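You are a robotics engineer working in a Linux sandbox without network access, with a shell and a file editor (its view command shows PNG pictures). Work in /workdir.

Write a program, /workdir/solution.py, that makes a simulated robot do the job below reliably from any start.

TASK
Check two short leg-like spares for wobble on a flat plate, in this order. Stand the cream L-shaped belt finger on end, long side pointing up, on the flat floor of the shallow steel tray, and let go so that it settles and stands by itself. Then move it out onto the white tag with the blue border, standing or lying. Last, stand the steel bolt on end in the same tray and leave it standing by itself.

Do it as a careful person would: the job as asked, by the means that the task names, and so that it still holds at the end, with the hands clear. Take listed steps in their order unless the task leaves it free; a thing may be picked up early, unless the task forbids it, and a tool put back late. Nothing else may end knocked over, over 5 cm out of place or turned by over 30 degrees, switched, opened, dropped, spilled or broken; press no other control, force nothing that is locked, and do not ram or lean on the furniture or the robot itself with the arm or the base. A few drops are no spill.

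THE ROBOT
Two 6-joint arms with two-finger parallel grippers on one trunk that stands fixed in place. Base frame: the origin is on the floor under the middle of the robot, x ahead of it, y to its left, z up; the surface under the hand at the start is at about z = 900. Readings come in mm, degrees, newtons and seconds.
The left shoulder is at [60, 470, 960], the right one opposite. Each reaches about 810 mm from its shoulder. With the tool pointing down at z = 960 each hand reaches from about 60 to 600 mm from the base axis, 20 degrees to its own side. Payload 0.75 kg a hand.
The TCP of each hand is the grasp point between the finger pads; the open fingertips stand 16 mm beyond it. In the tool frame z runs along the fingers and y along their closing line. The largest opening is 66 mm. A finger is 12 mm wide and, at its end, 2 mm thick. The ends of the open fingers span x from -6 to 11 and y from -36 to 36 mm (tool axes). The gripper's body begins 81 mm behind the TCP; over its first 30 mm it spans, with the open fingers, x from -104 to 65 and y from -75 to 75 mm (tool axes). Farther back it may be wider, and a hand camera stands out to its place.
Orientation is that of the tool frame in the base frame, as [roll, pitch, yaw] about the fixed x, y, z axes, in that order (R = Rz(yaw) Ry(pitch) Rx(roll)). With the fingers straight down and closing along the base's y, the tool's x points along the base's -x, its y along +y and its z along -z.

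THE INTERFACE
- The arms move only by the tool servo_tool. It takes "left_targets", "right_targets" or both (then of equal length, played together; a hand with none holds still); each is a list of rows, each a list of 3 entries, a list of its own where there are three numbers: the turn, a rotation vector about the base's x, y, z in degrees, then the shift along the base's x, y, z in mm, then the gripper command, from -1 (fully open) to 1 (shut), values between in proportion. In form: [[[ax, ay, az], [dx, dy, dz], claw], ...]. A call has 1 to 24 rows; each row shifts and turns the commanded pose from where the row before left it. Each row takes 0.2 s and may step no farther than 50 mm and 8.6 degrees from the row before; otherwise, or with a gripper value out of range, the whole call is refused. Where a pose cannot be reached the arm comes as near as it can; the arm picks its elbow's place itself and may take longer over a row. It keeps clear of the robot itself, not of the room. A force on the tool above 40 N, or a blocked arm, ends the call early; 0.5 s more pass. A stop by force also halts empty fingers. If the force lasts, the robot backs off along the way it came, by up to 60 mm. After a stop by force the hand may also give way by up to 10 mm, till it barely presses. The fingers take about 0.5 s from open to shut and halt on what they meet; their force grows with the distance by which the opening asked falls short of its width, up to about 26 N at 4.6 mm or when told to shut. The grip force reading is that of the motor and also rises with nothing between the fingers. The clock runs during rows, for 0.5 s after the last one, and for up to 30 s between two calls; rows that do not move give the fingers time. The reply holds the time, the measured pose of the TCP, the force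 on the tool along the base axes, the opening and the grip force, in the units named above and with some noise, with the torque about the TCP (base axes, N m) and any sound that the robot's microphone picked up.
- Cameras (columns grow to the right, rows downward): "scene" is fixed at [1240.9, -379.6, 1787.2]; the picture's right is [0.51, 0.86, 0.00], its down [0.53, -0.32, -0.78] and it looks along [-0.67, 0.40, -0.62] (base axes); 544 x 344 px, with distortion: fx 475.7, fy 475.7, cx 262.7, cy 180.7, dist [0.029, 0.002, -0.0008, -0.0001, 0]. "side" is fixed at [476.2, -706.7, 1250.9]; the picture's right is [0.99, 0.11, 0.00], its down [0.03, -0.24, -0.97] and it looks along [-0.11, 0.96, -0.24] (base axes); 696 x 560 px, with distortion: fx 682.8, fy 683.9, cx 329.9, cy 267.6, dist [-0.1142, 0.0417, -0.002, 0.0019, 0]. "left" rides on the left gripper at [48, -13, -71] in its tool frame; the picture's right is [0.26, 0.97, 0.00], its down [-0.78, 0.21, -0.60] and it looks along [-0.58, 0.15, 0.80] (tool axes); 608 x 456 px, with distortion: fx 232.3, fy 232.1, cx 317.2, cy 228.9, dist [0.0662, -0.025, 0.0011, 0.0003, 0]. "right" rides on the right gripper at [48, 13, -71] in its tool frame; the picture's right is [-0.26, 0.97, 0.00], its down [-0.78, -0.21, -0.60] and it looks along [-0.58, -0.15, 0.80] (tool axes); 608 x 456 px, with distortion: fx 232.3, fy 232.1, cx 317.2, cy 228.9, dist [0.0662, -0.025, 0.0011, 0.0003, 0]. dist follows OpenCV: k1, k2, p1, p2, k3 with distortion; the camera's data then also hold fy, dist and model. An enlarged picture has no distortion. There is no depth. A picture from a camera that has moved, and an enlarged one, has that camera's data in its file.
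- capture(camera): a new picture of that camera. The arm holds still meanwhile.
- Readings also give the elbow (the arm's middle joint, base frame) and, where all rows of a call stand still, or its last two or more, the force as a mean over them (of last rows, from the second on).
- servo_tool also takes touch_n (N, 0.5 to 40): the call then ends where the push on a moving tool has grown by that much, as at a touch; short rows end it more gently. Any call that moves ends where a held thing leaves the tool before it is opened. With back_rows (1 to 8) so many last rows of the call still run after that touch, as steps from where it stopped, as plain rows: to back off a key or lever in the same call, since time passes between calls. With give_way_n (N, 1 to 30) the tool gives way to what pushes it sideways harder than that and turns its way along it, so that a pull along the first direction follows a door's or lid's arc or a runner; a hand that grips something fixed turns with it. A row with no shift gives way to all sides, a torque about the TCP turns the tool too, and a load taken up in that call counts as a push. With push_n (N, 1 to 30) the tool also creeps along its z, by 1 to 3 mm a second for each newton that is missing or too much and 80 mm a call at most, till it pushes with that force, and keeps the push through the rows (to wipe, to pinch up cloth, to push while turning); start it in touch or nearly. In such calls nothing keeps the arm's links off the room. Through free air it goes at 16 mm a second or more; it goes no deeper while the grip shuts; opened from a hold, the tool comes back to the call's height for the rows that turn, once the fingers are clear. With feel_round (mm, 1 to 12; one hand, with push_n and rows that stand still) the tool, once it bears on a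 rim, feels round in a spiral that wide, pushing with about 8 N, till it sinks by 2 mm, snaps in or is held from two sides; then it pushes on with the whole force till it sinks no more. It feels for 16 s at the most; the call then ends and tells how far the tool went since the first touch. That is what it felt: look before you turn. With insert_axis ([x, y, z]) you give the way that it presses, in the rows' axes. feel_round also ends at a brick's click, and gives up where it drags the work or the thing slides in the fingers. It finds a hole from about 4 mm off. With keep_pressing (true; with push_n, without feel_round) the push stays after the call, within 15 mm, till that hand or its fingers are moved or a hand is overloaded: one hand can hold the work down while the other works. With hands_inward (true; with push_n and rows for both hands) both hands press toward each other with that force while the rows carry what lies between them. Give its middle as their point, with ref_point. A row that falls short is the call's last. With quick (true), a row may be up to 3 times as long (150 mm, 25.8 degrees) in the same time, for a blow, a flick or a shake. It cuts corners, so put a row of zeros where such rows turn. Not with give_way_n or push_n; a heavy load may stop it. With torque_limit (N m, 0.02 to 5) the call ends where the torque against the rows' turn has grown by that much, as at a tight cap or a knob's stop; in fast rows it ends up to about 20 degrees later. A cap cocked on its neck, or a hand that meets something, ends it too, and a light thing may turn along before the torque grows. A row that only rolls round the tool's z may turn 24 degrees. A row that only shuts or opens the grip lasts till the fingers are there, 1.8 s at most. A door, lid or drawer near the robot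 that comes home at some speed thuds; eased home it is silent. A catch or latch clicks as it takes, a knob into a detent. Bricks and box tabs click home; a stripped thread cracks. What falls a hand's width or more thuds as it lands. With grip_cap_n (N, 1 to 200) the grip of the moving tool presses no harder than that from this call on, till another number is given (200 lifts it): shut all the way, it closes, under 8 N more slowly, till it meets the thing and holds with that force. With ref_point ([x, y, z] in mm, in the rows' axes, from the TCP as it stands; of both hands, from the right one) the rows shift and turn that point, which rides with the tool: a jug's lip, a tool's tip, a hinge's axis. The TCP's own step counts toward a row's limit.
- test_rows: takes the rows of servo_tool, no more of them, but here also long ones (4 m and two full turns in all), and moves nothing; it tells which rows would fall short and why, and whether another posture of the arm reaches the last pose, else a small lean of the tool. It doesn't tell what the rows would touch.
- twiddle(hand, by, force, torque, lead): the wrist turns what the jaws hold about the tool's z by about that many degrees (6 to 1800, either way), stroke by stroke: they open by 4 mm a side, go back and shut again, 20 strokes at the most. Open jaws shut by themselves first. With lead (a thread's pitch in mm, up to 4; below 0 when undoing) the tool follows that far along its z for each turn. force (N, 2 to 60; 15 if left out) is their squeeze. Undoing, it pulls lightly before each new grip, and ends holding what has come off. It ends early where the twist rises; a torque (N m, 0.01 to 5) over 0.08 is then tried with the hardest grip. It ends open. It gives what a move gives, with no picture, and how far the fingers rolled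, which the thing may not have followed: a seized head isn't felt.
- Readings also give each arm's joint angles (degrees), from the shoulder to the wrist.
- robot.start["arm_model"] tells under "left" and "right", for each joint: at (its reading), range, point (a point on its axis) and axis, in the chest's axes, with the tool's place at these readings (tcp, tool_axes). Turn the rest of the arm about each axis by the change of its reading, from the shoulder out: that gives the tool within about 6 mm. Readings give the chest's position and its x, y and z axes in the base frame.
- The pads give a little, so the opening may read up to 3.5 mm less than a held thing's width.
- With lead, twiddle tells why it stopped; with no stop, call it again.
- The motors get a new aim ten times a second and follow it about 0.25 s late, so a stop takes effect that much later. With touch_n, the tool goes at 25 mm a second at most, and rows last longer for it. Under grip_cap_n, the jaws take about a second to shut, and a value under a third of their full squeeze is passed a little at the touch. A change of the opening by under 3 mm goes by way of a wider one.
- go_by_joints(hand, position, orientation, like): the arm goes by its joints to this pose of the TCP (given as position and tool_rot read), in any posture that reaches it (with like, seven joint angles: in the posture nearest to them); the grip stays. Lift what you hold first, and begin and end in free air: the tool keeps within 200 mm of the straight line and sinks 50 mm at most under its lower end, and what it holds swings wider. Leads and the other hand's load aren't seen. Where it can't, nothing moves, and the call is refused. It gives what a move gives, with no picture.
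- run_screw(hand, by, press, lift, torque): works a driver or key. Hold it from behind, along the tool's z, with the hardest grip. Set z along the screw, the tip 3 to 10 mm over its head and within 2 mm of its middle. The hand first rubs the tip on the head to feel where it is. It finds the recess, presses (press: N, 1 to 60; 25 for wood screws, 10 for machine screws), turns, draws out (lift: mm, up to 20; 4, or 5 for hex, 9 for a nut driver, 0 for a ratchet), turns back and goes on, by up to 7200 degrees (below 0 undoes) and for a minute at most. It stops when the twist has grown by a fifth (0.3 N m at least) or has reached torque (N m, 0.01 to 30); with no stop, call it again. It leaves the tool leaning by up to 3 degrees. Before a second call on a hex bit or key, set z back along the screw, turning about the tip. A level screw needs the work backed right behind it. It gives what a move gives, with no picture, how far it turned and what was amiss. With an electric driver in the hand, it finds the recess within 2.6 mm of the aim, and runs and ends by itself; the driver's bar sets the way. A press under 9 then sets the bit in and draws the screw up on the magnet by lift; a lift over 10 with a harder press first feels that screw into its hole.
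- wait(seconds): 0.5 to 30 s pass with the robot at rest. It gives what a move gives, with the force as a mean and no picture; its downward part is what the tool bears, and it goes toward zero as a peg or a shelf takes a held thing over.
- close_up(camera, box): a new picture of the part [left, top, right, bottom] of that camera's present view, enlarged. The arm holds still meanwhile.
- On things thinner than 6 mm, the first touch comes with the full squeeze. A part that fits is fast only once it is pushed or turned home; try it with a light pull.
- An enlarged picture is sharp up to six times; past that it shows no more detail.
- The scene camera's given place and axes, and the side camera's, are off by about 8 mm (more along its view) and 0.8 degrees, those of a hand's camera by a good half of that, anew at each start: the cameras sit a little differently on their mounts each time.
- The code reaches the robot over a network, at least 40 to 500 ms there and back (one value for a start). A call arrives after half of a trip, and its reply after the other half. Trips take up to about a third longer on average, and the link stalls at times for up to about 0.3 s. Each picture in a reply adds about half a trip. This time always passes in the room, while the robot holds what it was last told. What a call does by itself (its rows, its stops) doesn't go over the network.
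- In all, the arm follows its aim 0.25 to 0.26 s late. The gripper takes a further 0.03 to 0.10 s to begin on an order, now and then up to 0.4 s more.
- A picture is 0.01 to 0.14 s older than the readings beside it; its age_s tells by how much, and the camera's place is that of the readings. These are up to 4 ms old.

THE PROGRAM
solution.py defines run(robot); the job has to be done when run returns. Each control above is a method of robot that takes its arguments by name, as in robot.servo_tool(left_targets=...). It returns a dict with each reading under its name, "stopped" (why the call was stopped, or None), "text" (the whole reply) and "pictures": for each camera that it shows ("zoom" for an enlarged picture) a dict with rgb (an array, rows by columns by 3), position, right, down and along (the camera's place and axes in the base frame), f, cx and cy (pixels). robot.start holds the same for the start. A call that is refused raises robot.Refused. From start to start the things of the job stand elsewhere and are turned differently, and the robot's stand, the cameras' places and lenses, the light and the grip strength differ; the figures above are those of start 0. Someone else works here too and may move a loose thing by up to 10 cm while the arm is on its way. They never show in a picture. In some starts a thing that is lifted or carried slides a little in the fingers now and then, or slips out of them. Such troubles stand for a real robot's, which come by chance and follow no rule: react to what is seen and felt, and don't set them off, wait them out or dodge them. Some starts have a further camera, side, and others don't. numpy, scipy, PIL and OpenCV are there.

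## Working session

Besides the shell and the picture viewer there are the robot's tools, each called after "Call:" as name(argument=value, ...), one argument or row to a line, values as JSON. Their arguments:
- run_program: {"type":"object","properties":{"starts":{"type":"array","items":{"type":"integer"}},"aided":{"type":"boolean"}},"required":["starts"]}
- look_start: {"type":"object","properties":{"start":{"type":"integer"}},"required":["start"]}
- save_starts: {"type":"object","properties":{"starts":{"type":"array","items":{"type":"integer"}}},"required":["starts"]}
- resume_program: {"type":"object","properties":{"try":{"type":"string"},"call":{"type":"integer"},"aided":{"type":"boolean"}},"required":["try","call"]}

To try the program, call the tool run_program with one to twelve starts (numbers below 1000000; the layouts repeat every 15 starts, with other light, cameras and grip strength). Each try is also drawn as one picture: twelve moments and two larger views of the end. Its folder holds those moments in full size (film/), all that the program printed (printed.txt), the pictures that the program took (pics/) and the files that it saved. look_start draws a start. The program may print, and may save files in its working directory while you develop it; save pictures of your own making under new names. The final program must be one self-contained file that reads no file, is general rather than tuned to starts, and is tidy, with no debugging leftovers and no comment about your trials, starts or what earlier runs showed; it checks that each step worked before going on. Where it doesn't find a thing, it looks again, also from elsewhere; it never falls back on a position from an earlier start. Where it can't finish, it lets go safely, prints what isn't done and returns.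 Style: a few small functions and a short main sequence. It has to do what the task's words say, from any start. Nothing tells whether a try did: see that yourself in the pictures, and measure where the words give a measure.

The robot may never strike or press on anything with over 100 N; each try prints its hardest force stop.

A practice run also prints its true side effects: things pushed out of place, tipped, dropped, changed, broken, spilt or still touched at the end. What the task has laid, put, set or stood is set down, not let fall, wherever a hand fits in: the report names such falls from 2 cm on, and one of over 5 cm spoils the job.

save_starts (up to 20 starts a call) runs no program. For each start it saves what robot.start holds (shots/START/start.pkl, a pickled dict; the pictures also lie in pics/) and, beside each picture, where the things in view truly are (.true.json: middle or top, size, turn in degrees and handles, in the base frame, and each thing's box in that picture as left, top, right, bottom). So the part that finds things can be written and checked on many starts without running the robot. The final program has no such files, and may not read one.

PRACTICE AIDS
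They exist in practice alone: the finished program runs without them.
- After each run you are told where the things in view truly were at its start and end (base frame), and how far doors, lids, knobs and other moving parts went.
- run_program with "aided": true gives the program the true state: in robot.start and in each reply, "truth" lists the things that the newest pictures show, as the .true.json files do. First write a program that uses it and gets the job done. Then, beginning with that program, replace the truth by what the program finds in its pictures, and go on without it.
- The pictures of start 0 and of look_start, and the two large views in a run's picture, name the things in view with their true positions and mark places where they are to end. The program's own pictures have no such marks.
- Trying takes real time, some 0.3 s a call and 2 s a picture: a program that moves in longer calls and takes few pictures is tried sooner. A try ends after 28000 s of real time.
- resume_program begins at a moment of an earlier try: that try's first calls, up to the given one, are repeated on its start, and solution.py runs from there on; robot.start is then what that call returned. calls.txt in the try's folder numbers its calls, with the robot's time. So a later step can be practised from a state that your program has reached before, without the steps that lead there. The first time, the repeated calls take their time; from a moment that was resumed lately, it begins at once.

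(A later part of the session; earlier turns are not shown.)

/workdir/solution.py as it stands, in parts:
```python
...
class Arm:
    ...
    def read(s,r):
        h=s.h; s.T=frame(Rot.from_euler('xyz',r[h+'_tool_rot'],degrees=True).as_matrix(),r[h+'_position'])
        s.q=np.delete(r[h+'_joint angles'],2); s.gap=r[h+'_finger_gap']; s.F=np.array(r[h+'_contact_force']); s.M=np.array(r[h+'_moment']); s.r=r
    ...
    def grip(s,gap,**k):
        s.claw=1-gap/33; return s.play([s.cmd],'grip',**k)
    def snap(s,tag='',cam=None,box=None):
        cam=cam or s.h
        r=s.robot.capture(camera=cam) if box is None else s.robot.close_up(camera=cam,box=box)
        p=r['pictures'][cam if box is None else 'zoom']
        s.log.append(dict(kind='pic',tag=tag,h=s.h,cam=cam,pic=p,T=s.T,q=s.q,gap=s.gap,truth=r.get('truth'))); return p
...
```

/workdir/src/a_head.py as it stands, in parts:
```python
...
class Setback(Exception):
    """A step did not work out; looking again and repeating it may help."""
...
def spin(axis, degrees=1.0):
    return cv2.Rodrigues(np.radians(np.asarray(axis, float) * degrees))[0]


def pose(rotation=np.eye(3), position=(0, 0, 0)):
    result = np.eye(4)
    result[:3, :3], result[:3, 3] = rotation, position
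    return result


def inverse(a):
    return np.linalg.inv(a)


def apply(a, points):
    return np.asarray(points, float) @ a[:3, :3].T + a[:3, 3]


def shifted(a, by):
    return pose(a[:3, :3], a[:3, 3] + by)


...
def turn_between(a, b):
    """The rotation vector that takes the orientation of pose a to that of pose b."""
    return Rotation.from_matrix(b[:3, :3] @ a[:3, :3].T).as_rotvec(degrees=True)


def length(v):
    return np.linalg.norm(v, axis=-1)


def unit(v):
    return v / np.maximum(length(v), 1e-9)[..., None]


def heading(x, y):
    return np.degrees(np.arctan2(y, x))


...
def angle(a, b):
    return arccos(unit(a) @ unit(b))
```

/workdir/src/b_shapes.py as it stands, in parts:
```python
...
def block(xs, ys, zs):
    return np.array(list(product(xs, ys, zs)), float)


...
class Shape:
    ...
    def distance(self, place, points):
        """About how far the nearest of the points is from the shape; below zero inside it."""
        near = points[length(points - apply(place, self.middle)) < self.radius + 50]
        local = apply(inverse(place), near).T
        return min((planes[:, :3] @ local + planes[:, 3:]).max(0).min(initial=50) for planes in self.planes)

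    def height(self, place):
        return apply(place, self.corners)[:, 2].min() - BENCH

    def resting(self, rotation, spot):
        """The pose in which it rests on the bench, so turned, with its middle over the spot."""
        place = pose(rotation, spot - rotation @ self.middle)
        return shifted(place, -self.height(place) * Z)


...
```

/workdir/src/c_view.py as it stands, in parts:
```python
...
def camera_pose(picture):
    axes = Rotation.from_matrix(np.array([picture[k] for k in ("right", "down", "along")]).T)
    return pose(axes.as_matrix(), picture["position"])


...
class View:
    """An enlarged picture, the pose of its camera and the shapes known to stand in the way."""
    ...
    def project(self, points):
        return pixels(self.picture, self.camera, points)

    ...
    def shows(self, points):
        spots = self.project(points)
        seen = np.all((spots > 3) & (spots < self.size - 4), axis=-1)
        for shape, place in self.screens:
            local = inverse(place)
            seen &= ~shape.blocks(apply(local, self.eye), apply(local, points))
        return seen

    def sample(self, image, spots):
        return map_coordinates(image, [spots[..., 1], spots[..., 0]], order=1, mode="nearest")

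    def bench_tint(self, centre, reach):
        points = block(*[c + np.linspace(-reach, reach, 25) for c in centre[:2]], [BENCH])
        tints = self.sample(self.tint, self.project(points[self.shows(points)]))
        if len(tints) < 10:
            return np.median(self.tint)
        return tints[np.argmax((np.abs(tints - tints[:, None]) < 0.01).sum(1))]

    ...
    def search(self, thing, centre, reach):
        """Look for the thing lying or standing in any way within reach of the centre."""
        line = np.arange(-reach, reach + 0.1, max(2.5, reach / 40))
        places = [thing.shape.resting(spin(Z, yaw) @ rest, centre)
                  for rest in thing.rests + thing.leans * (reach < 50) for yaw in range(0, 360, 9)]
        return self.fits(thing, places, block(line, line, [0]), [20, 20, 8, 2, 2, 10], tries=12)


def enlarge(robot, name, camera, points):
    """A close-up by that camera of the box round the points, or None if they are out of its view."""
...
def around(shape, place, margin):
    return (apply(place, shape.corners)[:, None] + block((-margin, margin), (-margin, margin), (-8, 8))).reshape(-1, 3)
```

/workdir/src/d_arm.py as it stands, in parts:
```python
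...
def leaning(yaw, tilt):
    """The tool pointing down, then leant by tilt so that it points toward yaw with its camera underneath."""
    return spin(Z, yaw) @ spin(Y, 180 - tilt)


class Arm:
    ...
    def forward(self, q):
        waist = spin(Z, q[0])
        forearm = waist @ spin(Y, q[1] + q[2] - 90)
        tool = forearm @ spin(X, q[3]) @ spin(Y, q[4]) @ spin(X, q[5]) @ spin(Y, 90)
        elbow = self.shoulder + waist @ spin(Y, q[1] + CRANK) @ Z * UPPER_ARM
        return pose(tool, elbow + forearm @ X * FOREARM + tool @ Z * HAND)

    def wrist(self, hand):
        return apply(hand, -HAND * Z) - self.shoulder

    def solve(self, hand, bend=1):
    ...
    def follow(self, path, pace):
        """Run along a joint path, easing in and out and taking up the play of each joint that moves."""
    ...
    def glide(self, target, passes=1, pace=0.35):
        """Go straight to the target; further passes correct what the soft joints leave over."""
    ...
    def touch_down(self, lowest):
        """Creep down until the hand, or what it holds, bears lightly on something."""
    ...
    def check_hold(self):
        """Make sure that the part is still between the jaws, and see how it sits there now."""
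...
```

```bash
cd /workdir/src; cat > e_bench.py <<'E'
# ---------------------------------------------------------------- the bench

TILES = block((420, 630), (-300, -100, 100, 300), [BENCH])
TILE_REACH = 125


class Bench:
    """Where the things are, as the room's cameras show them, and what stands in the arms' way."""

    def __init__(self, robot):
        self.robot = robot
        self.arms = [Arm(robot, "left", 1), Arm(robot, "right", -1)]
        self.places = {}
        self.clutter, self.front = np.empty((0, 3)), 0

    def centre(self, thing):
        return apply(self.places[thing.name], thing.shape.middle)

    def room_view(self, name, points):
        camera = camera_pose(self.robot.start["pictures"][name])
        picture = enlarge(self.robot, name, camera, points)
        return picture and View(picture, camera)

    def viewers(self, near):
        """Ways to look at some points: by each camera in the room, then from a hand held high above."""
        for name in ("scene", "side"):
            if name in self.robot.start["pictures"]:
                yield lambda points, name=name: self.room_view(name, points)
        for arm in sorted(self.arms, key=lambda arm: length(arm.shoulder - near)):
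            if not arm.part:
                way = (near - arm.shoulder) * [1, 1, 0]
                above = arm.shoulder + unit(way) * min(length(way) - 110, 430) + 150 * Z
                self.travel(arm, pose(leaning(heading(*way[:2]), 0), above))
                yield arm.view
                self.travel(arm, arm.parking)

    def find(self, thing):
        """Look where it last was, then all over the bench; a find counts once a closer look confirms it."""
        known = [self.centre(t) for t in (thing, TRAY) if t.name in self.places]
        near = known[0] if known else TILES.mean(0)
        areas = [(near, 30), (near, TILE_REACH)] if thing.name in self.places else []
        areas += [(tile, TILE_REACH) for tile in sorted(TILES, key=lambda tile: length(tile - near))]
        for viewer in self.viewers(near):
            for centre, reach in areas:
                place = search_area(viewer, thing, centre, reach)
                if place is not None:
                    self.places[thing.name] = place
                    return
        raise Setback(f"the {thing.name} is not to be seen")

    def survey(self, things):
        self.park()
        for thing in things:
            self.find(thing)
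        self.park()

    def map_clutter(self):
        """Count as taken each column over a spot where no bare bench shows, up to where some shows past it."""
        xs, ys = np.arange(200, 820, 14), np.arange(-560, 561, 14)
        floor = block(xs, ys, [BENCH])
        view = self.room_view("scene", floor)
        tray = self.centre(TRAY)
        level = np.percentile(view.sample(view.light, view.project(floor[length(floor - tray) < 200])), 70)
        bare = (view.light > 0.67 * level) & (np.abs(view.tint - view.bench_tint(tray, 200)) < 0.04)
        bare = (bare | (view.light > 0.97 * level)).astype(np.uint8)
        for thing in (TRAY, TAG, FINGER, BOLT):
            outline = view.project(around(thing.shape, self.places[thing.name], 5)).astype(np.int32)
            cv2.fillConvexPoly(bare, cv2.convexHull(outline), 1)
        bare = cv2.morphologyEx(cv2.medianBlur(bare, 5), cv2.MORPH_OPEN, np.ones((9, 9), np.uint8))
        free = [view.shows(floor + z * Z) & (view.sample(bare, view.project(floor + z * Z)) > 0)
                for z in range(0, 175, 14)]
        ahead = free[0].reshape(len(xs), -1)[:, np.abs(ys - tray[1]) < 200].mean(1) > 0.85
        self.front = xs[np.flatnonzero(~ahead & (xs < tray[0] - 60)).max(initial=0)]
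        taken = ~np.logical_or.accumulate(free) & (floor[:, 0] > max(self.front + 40, tray[0] - 90))
        self.clutter = np.vstack([floor[cells] + (14 * k + 7) * Z for k, cells in enumerate(taken)])

    def obstacles(self, but=None):
        things = [t for t in (TRAY, FINGER, BOLT) if t.name in self.places and t is not but]
        return np.vstack([self.clutter] + [apply(self.places[t.name], t.shape.points[::2]) for t in things])

    def travel(self, arm, target):
        """Go by the joints, raising the shoulder only as far as it takes to pass over everything."""
        points = self.obstacles(but=arm.part)
        shapes = [(BODY, np.eye(4)), (jaws(round(arm.gap)), np.eye(4))]
        if arm.part:
            shapes.append((arm.part.shape, arm.held))

        def clear(q):
            hand = shifted(arm.forward(q), -16 * Z)
            return all(min(shape.height(hand @ at), shape.distance(hand @ at, points)) > 16 for shape, at in shapes)

        path = np.linspace(arm.joints, arm.solve(target), 30)
        shoulder = np.eye(6)[1]
        lifts = maximum_filter1d([next((a for a in range(40) if clear(q - a * shoulder)), 40) for q in path], 3)
        lifts = (lifts - np.abs(np.arange(30) - np.arange(30)[:, None])).max(1)
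        arm.follow([*(path - lifts[:, None] * shoulder), path[-1]], pace=0.6 if arm.part else 1)

    def park(self):
        for arm in self.arms:
            if length(arm.pose[:3, 3] - arm.parking[:3, 3]) > 60:
                self.travel(arm, arm.parking)

    def shows_done(self, part, site):
        """Whether the part stands in the tray, or rests well within the tag."""
        local = inverse(self.places[site.name]) @ self.places[part.name]
        corners = apply(local, part.shape.corners)
        upright = angle(local[:3, 2], Z) < 10
        footprint = corners[corners[:, 2] < corners[:, 2].min() + 8] if upright else corners
        inside = np.all(np.abs(footprint[:, :2]) < site.shape.corners.max(0)[:2])
        return inside and (upright or site is TAG)


def search_area(viewer, thing, centre, reach):
    """The thing's pose on the bench within reach of the centre, or None."""
    side = reach + thing.shape.radius
    view = viewer(centre * [1, 1, 0] + block((-side, side), (-side, side), (BENCH, BENCH + thing.shape.corners.max())))
    tried = []
    for score, place in view.search(thing, centre, reach) if view else []:
        middle = apply(place, thing.shape.middle)
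        if reach < 50 and score > 0.45:
            ray = middle - view.eye
            return shifted(place, -ray * thing.shape.height(place) / ray[2])
        if reach >= 50 and score > 0.25 and len(tried) < 2 and all(length(middle - t) > 30 for t in tried):
            tried.append(middle)
            place = search_area(viewer, thing, middle, 20)
            if place is not None:
                return place
    return None


E
cat > f_plan.py <<'E'
# ---------------------------------------------------------------- planning

DETOUR = 8      # the cost of laying a part down to take it again another way


def backed(hand, by):
    """The hand drawn back from a pose: upward if it leans over its camera's far side, else along the fingers."""
    return shifted(hand, by * (Z if hand[2, 0] > 0.1 else -hand[:3, 2]))


def lookout(hand):
    """Where the hand waits, and looks, before it sets something down at that pose."""
    return shifted(hand, 42 * Z - 60 * hand[:3, 2] * [1, 1, 0])


class Planner:
    """Chooses arm, grasp and goal by the least strain and the most room."""

    def __init__(self, bench, part, site):
        self.bench, self.part, self.site = bench, part, site
        self.points = bench.obstacles(but=part)
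        self.finishes, self.onward = {}, {}
        self.goals = []
        for spot, yaw in product(site.spots if site else [], range(0, 360, 10)):
            place = part.shape.resting(spin(Z, yaw), apply(bench.places[site.name], spot))
            self.goals.append((length(spot[:2]) / 12, shifted(place, spot[2] * Z)))

    def cost(self, arm, hand, before, opening):
        strain = max(arm.strain(hand), arm.strain(before))
        if strain == np.inf or BODY.height(hand) < 20:
            return np.inf
        room = min(BODY.distance(hand, self.points), BODY.distance(before, self.points))
        squeeze = max(6 - jaws(opening).distance(hand, self.points), 0)
        return strain + (max(28 - min(room, BODY.height(hand)), 0) / 8) ** 2 + (max(14 - room, 0) / 3) ** 2 + squeeze ** 2

    def grasps(self, place):
        """Pinches from above with the jaws closing level: the part's pose in the hand, and the opening."""
        for (yaw, width), tilt, roll in product(self.part.sides, (35, 48, 60, 66, 90, 105, 120), (0, 180)):
            hand = place @ pose(leaning(yaw, tilt) @ spin(Z, roll), self.part.hold) @ pose(position=-PINCH)
            if abs(hand[2, 1]) < 0.26 and hand[2, 2] < -0.3:
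                sunk = max(BENCH - apply(hand, PADS)[:, 2].min(), 0)
                yield inverse(shifted(hand, hand[:3, 2] * sunk / hand[2, 2])) @ place, width + 22

    def set_down_cost(self, arm, held, goal):
        hand = goal @ inverse(held)
        return self.cost(arm, hand, lookout(hand), 40)

    def finish(self, arm, held):
        """The cheapest way to stand the part, so held, on the site: its cost and the part's pose there."""
        key = arm.name, tuple(np.round(held / [0.05, 0.05, 0.05, 4]).ravel())
        if key not in self.finishes:
            options = [(extra + self.set_down_cost(arm, held, goal), goal) for extra, goal in self.goals]
            self.finishes[key] = min(options, key=lambda o: o[0], default=(np.inf, None))
        return self.finishes[key]

    def spare_places(self, near):
        """Ways to leave the part on the clear bench close to a point."""
        offsets, room = np.arange(-150, 151, 25), min(self.part.shape.radius + 12, 60)
        taken = np.vstack([self.points, apply(self.bench.places[TRAY.name], TRAY.spots)])[:, :2]
        spots = [s for s in near + block(offsets, offsets, [0])
                 if s[0] > self.bench.front + room + 20 and length(taken - s[:2]).min() > room + 5]
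        spots.sort(key=lambda s: length(s - near))
        return [(length(spot - near) / 50, self.part.shape.resting(spin(Z, yaw) @ rest, spot))
                for spot in spots[:1] + spots[9:45:7] for rest in self.part.rests[:4] for yaw in range(0, 360, 15)]

    def detour(self, arm, held, spares, limit=np.inf):
        """The cheapest place to leave the part, so held, from which it can then be stood on the site."""
        best = limit, None
        for extra, place in spares:
            cost = DETOUR + extra + self.set_down_cost(arm, held, place)
            if cost < best[0]:
                key = place.tobytes()
                if key not in self.onward:
                    self.onward[key] = self.direct(place)[0] if self.site else 0
                best = min(best, (cost + self.onward[key], place), key=lambda o: o[0])
        return best

    def picks(self, place):
        for (held, opening), arm in product(self.grasps(place), self.bench.arms):
            hand = place @ inverse(held)
            cost = self.cost(arm, hand, backed(hand, 75), opening)
            if cost < np.inf:
                yield cost, arm, held, opening

    def direct(self, place):
        options = [(cost + self.finish(arm, held)[0], arm, held, opening) for cost, arm, held, opening in self.picks(place)]
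        return min(options, key=lambda o: o[0], default=(np.inf, None, None, None))

    def choose_pick(self):
        """Which arm is to take the part, how it is to sit in the hand, and how wide the jaws are to be."""
        place = self.bench.places[self.part.name]
        best = self.direct(place)
        if best[0] > DETOUR:
            spares = self.spare_places(self.bench.centre(self.part))
            for cost, arm, held, opening in sorted(self.picks(place), key=lambda o: o[0]):
                further, goal = self.detour(arm, held, spares, best[0] - cost)
                if goal is not None:
                    best = cost + further, arm, held, opening
        if best[0] > 60:
            raise Setback(f"there is no safe way to take the {self.part.name}")
        return best[1:]

    def choose_goal(self, arm):
        """Where the held part is to go, and whether that is on the site."""
        cost, goal = self.finish(arm, arm.held)
        if cost > DETOUR:
            _, spare = self.detour(arm, arm.held, self.spare_places(self.bench.centre(self.part)), cost)
            if spare is not None:
                return spare, False
        if cost == np.inf:
            raise Setback(f"there is no safe way to set the {self.part.name} down")
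        return goal, True


E
cat > g_steps.py <<'E'
# ---------------------------------------------------------------- the steps

HEEL_FIRST = pose(spin(Y, -1.5))        # a part dropped back from its toe could rock over its heel


def pick_up(bench, part, site):
    arm, held, opening = Planner(bench, part, site).choose_pick()
    place, grasp = bench.places[part.name], inverse(held)
    lying = apply(place @ grasp, PADS)[:, 2].min() < BENCH + 3
    arm.opening = OPEN
    bench.travel(arm, backed(place @ grasp, 75))
    arm.glide(backed(place @ grasp, 75))
    place = arm.spot(part, place, 45)
    arm.glide(backed(place @ grasp, 35))
    place = arm.spot(part, place, 12)
    if lying:
        arm.opening = opening
        arm.glide(shifted(place @ grasp, 10 * Z), passes=2)
        arm.touch_down((place @ grasp)[2, 3] - 15)
    else:
        arm.glide(place @ grasp, passes=2)
    arm.part, arm.held = part, shifted(inverse(arm.pose) @ place, -Y * apply(inverse(arm.pose) @ place, part.hold)[1])
    arm.grip(SHUT)
    arm.glide(shifted(arm.pose, 32 * Z))
    arm.check_hold()
    return arm


def set_down(bench, arm, site):
    goal, on_site = Planner(bench, arm.part, site).choose_goal(arm)
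    bench.travel(arm, lookout(goal @ inverse(arm.held)))
    arm.glide(lookout(goal @ inverse(arm.held)))
    bench.places[arm.part.name] = goal
    arm.check_hold()
    if on_site:
        goal = arm.spot(site, bench.places[site.name], 50) @ inverse(bench.places[site.name]) @ goal @ HEEL_FIRST
    arm.glide(shifted(goal @ inverse(arm.held), 32 * Z))
    arm.check_hold()
    arm.glide(shifted(goal @ inverse(arm.held), 10 * Z), passes=3)
    arm.touch_down((goal @ inverse(arm.held))[2, 3] - 20)
    arm.check_hold()
    if on_site and angle((arm.pose @ arm.held)[:3, 2], goal[:3, 2]) > 5:
        raise Setback(f"the {arm.part.name} is not upright in the hand")
    let_go(arm)


def let_go(arm):
    for opening in (arm.gap + 4, arm.gap + 24):
        arm.grip(opening)
    arm.part = None
    arm.glide(backed(arm.pose, 75))
    arm.opening = OPEN


def recover(bench):
    """After a setback, lift the hands clear, and lay down on the bench whatever they still hold."""
    for arm in bench.arms:
        if arm.part and arm.gap > 1.5:
            arm.glide(shifted(arm.pose, 25 * Z))
            set_down(bench, arm, None)
        elif arm.pose[2, 3] < BENCH + 80:
            arm.part, arm.opening = None, 40
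            arm.glide(backed(arm.pose, 60))
        arm.part, arm.opening = None, OPEN


def achieve(bench, part, site):
    """Look, and move the part, until the cameras show it where it belongs with the hands away."""
    for tries_left in reversed(range(9)):
        try:
            recover(bench)
            bench.survey([site, part])
            if bench.shows_done(part, site):
                return True
            if tries_left:
                set_down(bench, pick_up(bench, part, site), site)
        except Setback as setback:
            print(f"Setback: {setback}.")
    return False


def run(robot):
    bench = Bench(robot)
    bench.survey([TRAY, TAG, FINGER, BOLT])
    bench.map_clutter()
    for part, site in ((FINGER, TRAY), (FINGER, TAG), (BOLT, TRAY)):
        if not achieve(bench, part, site):
            print(f"Not done: the {part.name} is not on the {site.name}.")
            return
    print("Done.")
E
cat > ../dev/hooks.py <<'E'

# ======== development logging
import pickle as _pk, time as _tm
np.set_printoptions(precision=1,suppress=True,linewidth=200)
_LOG=[]; _ST={'t':0,'truth':None,'pic':None}
def _brief(T): return '%s z%s x%s'%(T[:3,3],np.array2string(T[:3,2],precision=2),np.array2string(T[:3,0],precision=2))
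def _say(*a): print('[%5.1f]'%_ST['t'],*a,flush=True)
def _wrap(owner,name,after):
    f=getattr(owner,name) if not isinstance(owner,dict) else owner[name]
    def g(*a,**k):
        t=_tm.process_time(); r=f(*a,**k); after(r,_tm.process_time()-t,*a,**k); return r
    if isinstance(owner,dict): owner[name]=g
    else: setattr(owner,name,g)
def _fits(r,dt,v,thing,places,shifts,*a,**k):
    _LOG.append(dict(kind='fit',t=_ST['t'],pic=_ST['pic'],camera=v.camera,thing=thing.name,fits=r[:4],places=places if len(places)<30 else places[:1],reach=float(np.abs(shifts).max()),args=(a,k),
                     screens=[(getattr(s,'_tag',None),T) for s,T in v.screens]))
    _say('  fit #%d'%_ST['pic'],thing.name,'reach %d'%np.abs(shifts).max(),' '.join('%.2f'%f[0] for f in r[:3]),_brief(r[0][1]),'%.1fs'%dt)
_wrap(View,'fits',_fits)
_j=jaws
def jaws(g):
    s=_j(g); s._tag=g; return s
FINGER.shape._tag='belt finger'; BOLT.shape._tag='bolt'
def _err(a,T): return 'err %s %s'%(a.pose[:3,3]-T[:3,3],turn_between(T,a.pose))
_wrap(Arm,'glide',lambda r,dt,a,T,**k:_say(' glide',a.pose[:3,3],_err(a,T)))
_wrap(Arm,'grip',lambda r,dt,a,o:_say(' grip %.0f gap %.1f'%(o,a.gap),a.pose[:3,3]))
_wrap(Arm,'touch_down',lambda r,dt,a,low:_say(' touch',a.pose[:3,3],'above lowest %.1f'%(a.pose[2,3]-low)))
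_wrap(Arm,'check_hold',lambda r,dt,a:_say(' held',apply(a.held,a.part.hold),'pitch %.1f'%heading(-a.held[2,2],-a.held[0,2]),'side %.1f'%np.degrees(a.held[1,2]),'gap',a.gap))
_wrap(Arm,'spot',lambda r,dt,a,th,g,reach:_say(' spot',th.name,'moved',apply(r,th.shape.middle)-apply(g,th.shape.middle),turn_between(g,r)))
_wrap(Bench,'travel',lambda r,dt,b,a,T:_say(' travel',a.name,a.pose[:3,3],_err(a,T),'q',a.joints,'%.1fs'%dt))
_wrap(Bench,'find',lambda r,dt,b,th:_say('FOUND',th.name,b.centre(th),_brief(b.places[th.name])))
_wrap(Bench,'map_clutter',lambda r,dt,b:(_LOG.append(dict(kind='map',clutter=b.clutter,front=b.front,places=dict(b.places),pic=_ST['pic'])),_say('MAP',len(b.clutter),b.front)))
_wrap(Planner,'choose_pick',lambda r,dt,p:_say('PICK',p.part.name,r[0].name,'pitch %.0f'%heading(-r[1][2,2],-r[1][0,2]),'hand',_brief(p.bench.places[p.part.name]@inverse(r[1])),'%.1fs'%dt))
_wrap(Planner,'choose_goal',lambda r,dt,p,a:_say('GOAL',r[1],_brief(r[0]),'cost %.1f'%p.set_down_cost(a,a.held,r[0]),'%.1fs'%dt))
class _Robot:
    def __init__(s,r): s.r=r; s.start=r.start; s.Refused=r.Refused; s.n=0
    def __getattr__(s,n):
        def f(**k):
            r=getattr(s.r,n)(**k); s.n+=1; _ST['t']=r.get('time',_ST['t'])
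            e=dict(kind=n,call=s.n,t=_ST['t'],args=k,reply={a:b for a,b in r.items() if a not in('pictures','text')})
            if r.get('pictures'):
                p=dict(next(iter(r['pictures'].values()))); p['rgb']=cv2.imencode('.png',p['rgb'])[1]; e['pic']=p; _ST['pic']=len(_LOG)
            if r.get('sound') or r.get('sounds'): _say('SOUND',r.get('sound'),r.get('sounds'))
            _LOG.append(e); return r
        return f
_run=run
def run(robot):
    _LOG.append(dict(kind='start',start={k:({c:{a:b for a,b in p.items() if a!='rgb'}|{'shape':p['rgb'].shape} for c,p in v.items()} if k=='pictures' else v) for k,v in robot.start.items()}))
    try: _run(_Robot(robot))
    finally: _pk.dump(_LOG,open('log.pkl','wb'))
E
cat > ../build.sh <<'E'
#!/bin/bash
cd /workdir
cat src/[a-g]_*.py > solution.py
if [ "$1" != final ]; then cat dev/hooks.py >> solution.py; fi
python3 -c "import ast;ast.parse(open('solution.py').read())"; wc -l solution.py
E
chmod +x ../build.sh; ../build.sh
cd ../dev; cat > t5.py <<'E'
# planner on the true layouts
import sys,time,pickle,json,glob
exec(''.join(open(f).read() for f in sorted(glob.glob('/workdir/src/[a-g]_*.py'))))
np.set_printoptions(precision=1,suppress=True,linewidth=200)
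def truth0(s):
    d={}
    for f in glob.glob(f'/workdir/shots/{s}/pics/*.true.json'):
        for t in json.load(open(f))['things']: d[t['name']]=t
    return d
class Fake:
    def __init__(s,st): s.start=st
    def close_up(s,camera,box):
        p=s.start['pictures'][camera]; K=np.array([[p['f'],0,p['cx']],[0,p['fy'],p['cy']],[0,0,1]])
        p=dict(p,rgb=cv2.undistort(p['rgb'],K,np.array(p['dist']))); l,t,r,b=box; k=min(p['rgb'].shape[1]/(r-l),p['rgb'].shape[0]/(b-t))
        p['rgb']=cv2.resize(p['rgb'][t:b,l:r],None,fx=k,fy=k,interpolation=cv2.INTER_CUBIC); p['f']*=k; p['cx']=(p['cx']-l+.5)*k-.5; p['cy']=(p['cy']-t+.5)*k-.5
        return {'pictures':{'zoom':p}}
def mkbench(s):
    b=Bench(Fake(pickle.load(open(f'/workdir/shots/{s}/start.pkl','rb')))); tr=truth0(s); c=np.array(tr['weighing tray']['centre'])
    b.places={'tray':TRAY.shape.resting(np.eye(3),c),'tag':TAG.shape.resting(spin(Z,tr['batch tag']['yaw']),np.array(tr['batch tag']['centre'])),
      'belt finger':FINGER.shape.resting(spin(Z,-90)@FINGER.rests[1],c+[-28,-131,0]),'bolt':BOLT.shape.resting(spin(Z,180)@BOLT.rests[1],c+[-20,150,0])}
    b.map_clutter(); return b
def desc(a,h): return '%s yaw %4.0f tilt %3.0f q %s span %.0f'%(h[:3,3],heading(h[1,1],-h[0,1]),heading(-h[2,2],-h[2,0]),a.solve(h).round(),length(a.wrist(h)))
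def sim(b,part,site):
    for k in range(3):
        t=time.time(); p=Planner(b,part,site); a,held,op=p.choose_pick(); h=b.places[part.name]@inverse(held); a.held=held; a.part=part
        g,fin=Planner(b,part,site).choose_goal(a); a.part=None
        print('  ',part.name,site.name,a.name,'%.1fs'%(time.time()-t),'pick',desc(a,h),'c %.1f'%p.cost(a,h,backed(h,75),op),'\n        ->',fin,desc(a,g@inverse(held)),'c %.1f'%p.set_down_cost(a,held,g)); b.places[part.name]=g
        if fin: break
if __name__=='__main__':
  for s in map(int,sys.argv[1:]):
    b=mkbench(s); print(s,b.centre(TRAY),b.centre(TAG),len(b.clutter),b.front)
    for part,site in ((FINGER,TRAY),(FINGER,TAG),(BOLT,TRAY)): sim(b,part,site)
E
python3 t5.py 0 2 3 6 8
```

```text
915 solution.py
0 [440. 100. 909.] [674.  196.  900.5] 10301 284
   belt finger tray left 0.8s pick [412.  -22.6 917.1] yaw   90 tilt -24 q [ -49.   42.   57.  -17.   64. -134.] span 559 c 3.7 
        -> True [437.9 100.  958.4] yaw   -0 tilt  66 q [ -62.   23.  102.   84.   54. -117.] span 426 c 0.5
   belt finger tag left 0.7s pick [452.  103.  955.1] yaw  -90 tilt  48 q [-29.  24.  91. -54.  53.  90.] span 467 c 0.3 
        -> True [671.  208.  955.1] yaw   -0 tilt  48 q [-30.  40.  62.  35.  39. -49.] span 547 c 0.3
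   bolt tray left 5.8s pick [430.9 250.  917.7] yaw   -0 tilt  12 q [-34.  13. 102.   8.  56. -37.] span 426 c 0.0 
        -> False [409.5 247.2 917.7] yaw -165 tilt  12 q [-29.  21.  90.  -8.  78. 139.] span 468 c 0.5
   bolt tray left 0.6s pick [400.4 244.7 916.7] yaw -165 tilt -33 q [-47.   7. 117.  42.  47.  91.] span 366 c 0.3 
        -> True [429.1 100.  949.5] yaw   -0 tilt  60 q [ -62.   22.  101.   76.   52. -111.] span 428 c 0.5
2 [ 440. -100.  909.] [ 652.  -144.   900.5] 11959 228
   belt finger tray right 0.6s pick [ 412.  -222.6  917.1] yaw   90 tilt -24 q [ 43.  29.  80. -17.  89. -44.] span 501 c 0.4 
        -> True [ 437.9 -100.   958.4] yaw   -0 tilt  66 q [ 62.  23. 102. -84.  54. 117.] span 426 c 0.5
   belt finger tag right 0.7s pick [ 452.  -103.   955.1] yaw   90 tilt  48 q [ 29.  24.  91.  54.  53. -90.] span 467 c 0.3 
        -> True [ 653.2 -156.3  955.1] yaw   20 tilt  48 q [ 30.  38.  65. -15.  30.  20.] span 540 c 0.0
   bolt tray left 3.8s pick [427.1  50.  918.8] yaw   -0 tilt  27 q [-57.  33.  72.  25.  62. -66.] span 522 c 0.1 
        -> False [365.   45.  918.8] yaw -135 tilt  27 q [-45.  36.  68. -27.  78.  97.] span 534 c 0.3
   bolt tray right 0.9s pick [355.6  35.6 916.7] yaw -135 tilt -33 q [  63.   29.   82.  -16.   38. -152.] span 495 c 0.6 
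        -> True [429.3 -98.1 949.5] yaw  -10 tilt  60 q [ 64.  27.  93. -70.  63. 111.] span 457 c 0.4
3 [ 490. -100.  909.] [ 635.  -190.   900.5] 16994 284
   belt finger tray right 0.8s pick [ 462.  -222.6  917.1] yaw   90 tilt -24 q [ 39.  36.  66. -18.  93. -49.] span 538 c 1.2 
        -> True [ 487.9 -100.   958.4] yaw   -0 tilt  66 q [ 56.  27.  95. -84.  50. 113.] span 451 c 0.5
   belt finger tag right 1.3s pick [ 502.  -103.   955.1] yaw   90 tilt  48 q [ 26.  32.  77.  51.  58. -87.] span 510 c 0.3 
        -> True [ 629.9 -201.3  955.1] yaw  -10 tilt  48 q [ 35.  36.  69. -46.  47.  69.] span 532 c 0.2
   bolt tray left 4.3s pick [477.1  50.  918.8] yaw   -0 tilt  27 q [-52.  40.  61.  23.  64. -59.] span 550 c 19.0 
        -> False [365.   45.  918.8] yaw -135 tilt  27 q [-45.  36.  68. -27.  78.  97.] span 534 c 0.3
   bolt tray right 1.0s pick [355.6  35.6 916.7] yaw -135 tilt -33 q [  63.   29.   82.  -16.   38. -152.] span 495 c 0.6 
        -> True [479.3 -98.1 949.5] yaw  -10 tilt  60 q [ 58.  31.  86. -70.  59. 106.] span 481 c 0.4
6 [ 440. -150.  909.] [ 619.  -160.   900.5] 15948 284
   belt finger tray right 1.1s pick [ 412.  -272.6  917.1] yaw   90 tilt -24 q [ 38.  23.  90. -19.  84. -47.] span 470 c 0.4 
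        -> True [ 437.9 -150.   958.4] yaw   -0 tilt  66 q [ 59.  17. 113. -89.  51. 122.] span 383 c 0.6
   belt finger tag right 1.2s pick [ 452.  -152.   955.7] yaw   90 tilt  35 q [ 27.  20.  90.  37.  58. -79.] span 469 c 0.2 
        -> True [ 621.2 -172.   955.7] yaw   20 tilt  35 q [30. 36. 63. -8. 47. 13.] span 546 c 0.1
   bolt tray left 5.0s pick [427.1   0.  918.8] yaw   -0 tilt  27 q [-59.  43.  55.  24.  70. -65.] span 563 c 1.4 
        -> False [370.   -7.1 918.8] yaw  -90 tilt  27 q [-51.  32.  75. -20.  54.  48.] span 515 c 0.1
   bolt tray right 0.9s pick [370.  -18.9 917. ] yaw  -90 tilt -28 q [ 49.  28.  82.  23.  51. 127.] span 493 c 1.9 
        -> True [ 429.  -148.1  948.1] yaw  -10 tilt  66 q [ 62.  22. 107. -81.  62. 122.] span 407 c 1.5
8 [ 490. -150.  909.] [ 671.  -178.   900.5] 11442 326
   belt finger tray right 0.7s pick [ 462.  -272.6  917.1] yaw   90 tilt -24 q [ 35.  30.  77. -20.  87. -52.] span 509 c 0.4 
        -> True [ 487.9 -150.   958.4] yaw   -0 tilt  66 q [ 53.  21. 106. -90.  46. 119.] span 411 c 0.6
   belt finger tag right 0.6s pick [ 502.  -153.   955.1] yaw   90 tilt  48 q [ 21.  28.  83.  53.  61. -93.] span 490 c 0.3 
        -> True [ 672.2 -190.3  955.1] yaw   20 tilt  48 q [26. 38. 65. -9. 29. 12.] span 541 c 0.0
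   bolt tray left 3.0s pick [477.1   0.  918.8] yaw   -0 tilt  27 q [-55.  52.  38.  22.  75. -58.] span 589 c 4.3 
        -> False [420.   -7.1 918.8] yaw  -90 tilt  27 q [-47.  39.  62. -20.  60.  50.] span 547 c 0.1
   bolt tray right 0.6s pick [420.  -18.9 917. ] yaw  -90 tilt -28 q [ 45.  34.  71.  23.  57. 125.] span 526 c 2.0 
        -> True [ 479.  -148.1  948.1] yaw  -10 tilt  66 q [ 56.  26. 100. -82.  57. 118.] span 433 c 1.5
```

```bash
cd /workdir/src; python3 - <<'E'
s=open('f_plan.py').read()
s=s.replace("cost = self.cost(arm, hand, backed(hand, 75), opening)","cost = self.cost(arm, hand, backed(hand, 75), opening) + 2 * (opening < 30)      # thin sides are second best")
s=s.replace("length(spot - near) / 50","length(spot - near) / 30")
open('f_plan.py','w').write(s)
E
../build.sh
```

```text
915 solution.py
```

Call:
run_program(
  starts=[0],
  aided=true,
)

```text
start 0: the program ran to its end; ended at 277 s after 150 calls; force stops 0; side effects: none; picture: runs/009_start0/film.png
truly, at the start (base frame, mm): spare belt finger middle [412.0, -31.0, 915.0], turned 0.0 degrees; weighing tray inside top [440.0, 100.0, 901.0], turned 0.0 degrees; batch tag middle [674.0, 196.0, 901.0], turned 49.0 degrees; bolt middle [420.0, 250.0, 909.0], turned 0.0 degrees; marker pen middle [380.0, -230.0, 909.0], turned 0.0 degrees; weighing tray middle [440.0, 100.0, 909.0], turned 0.0 degrees; plate group middle [625.0, 330.0, 983.0], turned 0.0 degrees; gauge jaw middle [610.0, -194.0, 952.0], slid to 0.0 (shut 27.0, open 0.0); plate group middle [625.0, 405.0, 983.0], turned 0.0 degrees; plate group middle [625.0, 480.0, 983.0], turned 0.0 degrees; setting block middle [570.0, -355.0, 950.0], turned 0.0 degrees
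truly, at the end (base frame, mm): spare belt finger middle [678.0, 197.0, 950.0], turned -100.0 degrees; weighing tray inside top [440.0, 100.0, 901.0], turned 0.0 degrees; batch tag middle [674.0, 196.0, 901.0], turned 49.0 degrees; bolt middle [445.0, 233.0, 909.0], turned -168.0 degrees; bench scale tare button middle [552.0, -601.0, 956.0], slid to -0.0 (shut 0.0, open 2.0)
truly, parts that move: gauge jaw slides from 27 (shut) to 0 (open) mm: 0 at the start, 0 to 0 on the way, 0 at the end; test button slides from 0 (shut) to 4 (open) mm: -0 at the start, -0 to -0 on the way, -0 at the end; tester power switch turns from 0 (shut) to 60 (open) degrees: 0 at the start, 0 to 0 on the way, 0 at the end; top bench drawer slides from 0 (shut) to 380 (open) mm: 0 at the start, 0 to 0 on the way, 0 at the end; middle bench drawer slides from 0 (shut) to 380 (open) mm: 0 at the start, 0 to 0 on the way, 0 at the end; bench scale tare button slides from 0 (shut) to 2 (open) mm: -0 at the start, -0 to -0 on the way, -0 at the end
.2] FOUND bolt [535.2 438.3 907.5] [563.9 437.7 908.7] z[-1.    0.02 -0.04] x[-0.04 -0.02  1.  ]
Setback: there is no safe way to take the bolt.
[242.2]   fit #209 tray reach 30 0.88 0.88 0.88 [452.5  97.6 889.5] z[-0.   -0.01  1.  ] x[ 1. -0.  0.] 0.6s
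[242.2] FOUND tray [462.4  91.5 909.7] [462.4  91.6 900.7] z[-0.   -0.01  1.  ] x[ 1. -0.  0.]
[242.2]   fit #211 bolt reach 30 0.54 0.50 0.48 [496.7 436.4 909.6] z[ 0.9  -0.3   0.32] x[-0.3   0.1   0.95] 0.5s
[242.2] FOUND bolt [521.1 429.3 917.1] [495.3 438.  907.9] z[ 0.9  -0.3   0.32] x[-0.3   0.1   0.95]
Setback: there is no safe way to take the bolt.
[242.2]   fit #213 tray reach 30 0.88 0.88 0.88 [452.5  97.6 889.5] z[-0.   -0.01  1.  ] x[ 1.   -0.01 -0.  ] 1.0s
[242.2] FOUND tray [462.5  91.4 909.8] [462.5  91.5 900.8] z[-0.   -0.01  1.  ] x[ 1.   -0.01 -0.  ]
[242.2]   fit #215 bolt reach 30 0.52 0.50 0.49 [497.6 436.1 909.9] z[ 0.9  -0.3   0.32] x[-0.3   0.1   0.95] 0.5s
[242.2] FOUND bolt [521.8 429.4 917. ] [495.9 438.  907.9] z[ 0.9  -0.3   0.32] x[-0.3   0.1   0.95]
Setback: there is no safe way to take the bolt.
[242.2]   fit #217 tray reach 30 0.88 0.88 0.88 [452.5  97.6 889.5] z[ 0.   -0.01  1.  ] x[ 1.   -0.01 -0.  ] 0.7s
[242.2] FOUND tray [462.4  91.5 909.7] [462.4  91.6 900.7] z[ 0.   -0.01  1.  ] x[ 1.   -0.01 -0.  ]
[242.2]   fit #219 bolt reach 30 0.54 0.49 0.49 [553.5 422.7 928.4] z[-0.85  0.31 -0.42] x[-0.39  0.15  0.91] 0.5s
[242.2] FOUND bolt [529.2 431.5 916.4] [553.7 422.5 928.5] z[-0.85  0.31 -0.42] x[-0.39  0.15  0.91]
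Setback: there is no safe way to take the bolt.
[242.2]   fit #221 tray reach 30 0.88 0.88 0.88 [452.5  97.6 889.5] z[ 0.   -0.01  1.  ] x[ 1. -0. -0.] 0.7s
[242.2] FOUND tray [462.4  91.5 909.7] [462.4  91.5 900.7] z[ 0.   -0.01  1.  ] x[ 1. -0. -0.]
[242.2]   fit #223 bolt reach 30 0.55 0.54 0.54 [567.3 422.2 929.1] z[-0.85  0.31 -0.42] x[-0.39  0.16  0.91] 0.6s
[242.2] FOUND bolt [542.4 431.6 916.4] [566.9 422.7 928.6] z[-0.85  0.31 -0.42] x[-0.39  0.16  0.91]
Setback: there is no safe way to take the bolt.
[242.2]   fit #225 tray reach 30 0.88 0.88 0.88 [452.5  97.6 889.5] z[ 0.   -0.01  1.  ] x[-1.  0.  0.] 0.9s
[242.2] FOUND tray [462.4  91.5 909.7] [462.4  91.6 900.7] z[ 0.   -0.01  1.  ] x[-1.  0.  0.]
[242.2]   fit #227 bolt reach 30 0.51 0.51 0.51 [496.5 436.7 909.1] z[ 0.9  -0.3   0.32] x[-0.3   0.1   0.95] 0.5s
[242.2] FOUND bolt [521.3 429.2 917.1] [495.5 437.8 907.9] z[ 0.9  -0.3   0.32] x[-0.3   0.1   0.95]
Not done: the bolt is not on the tray.
```

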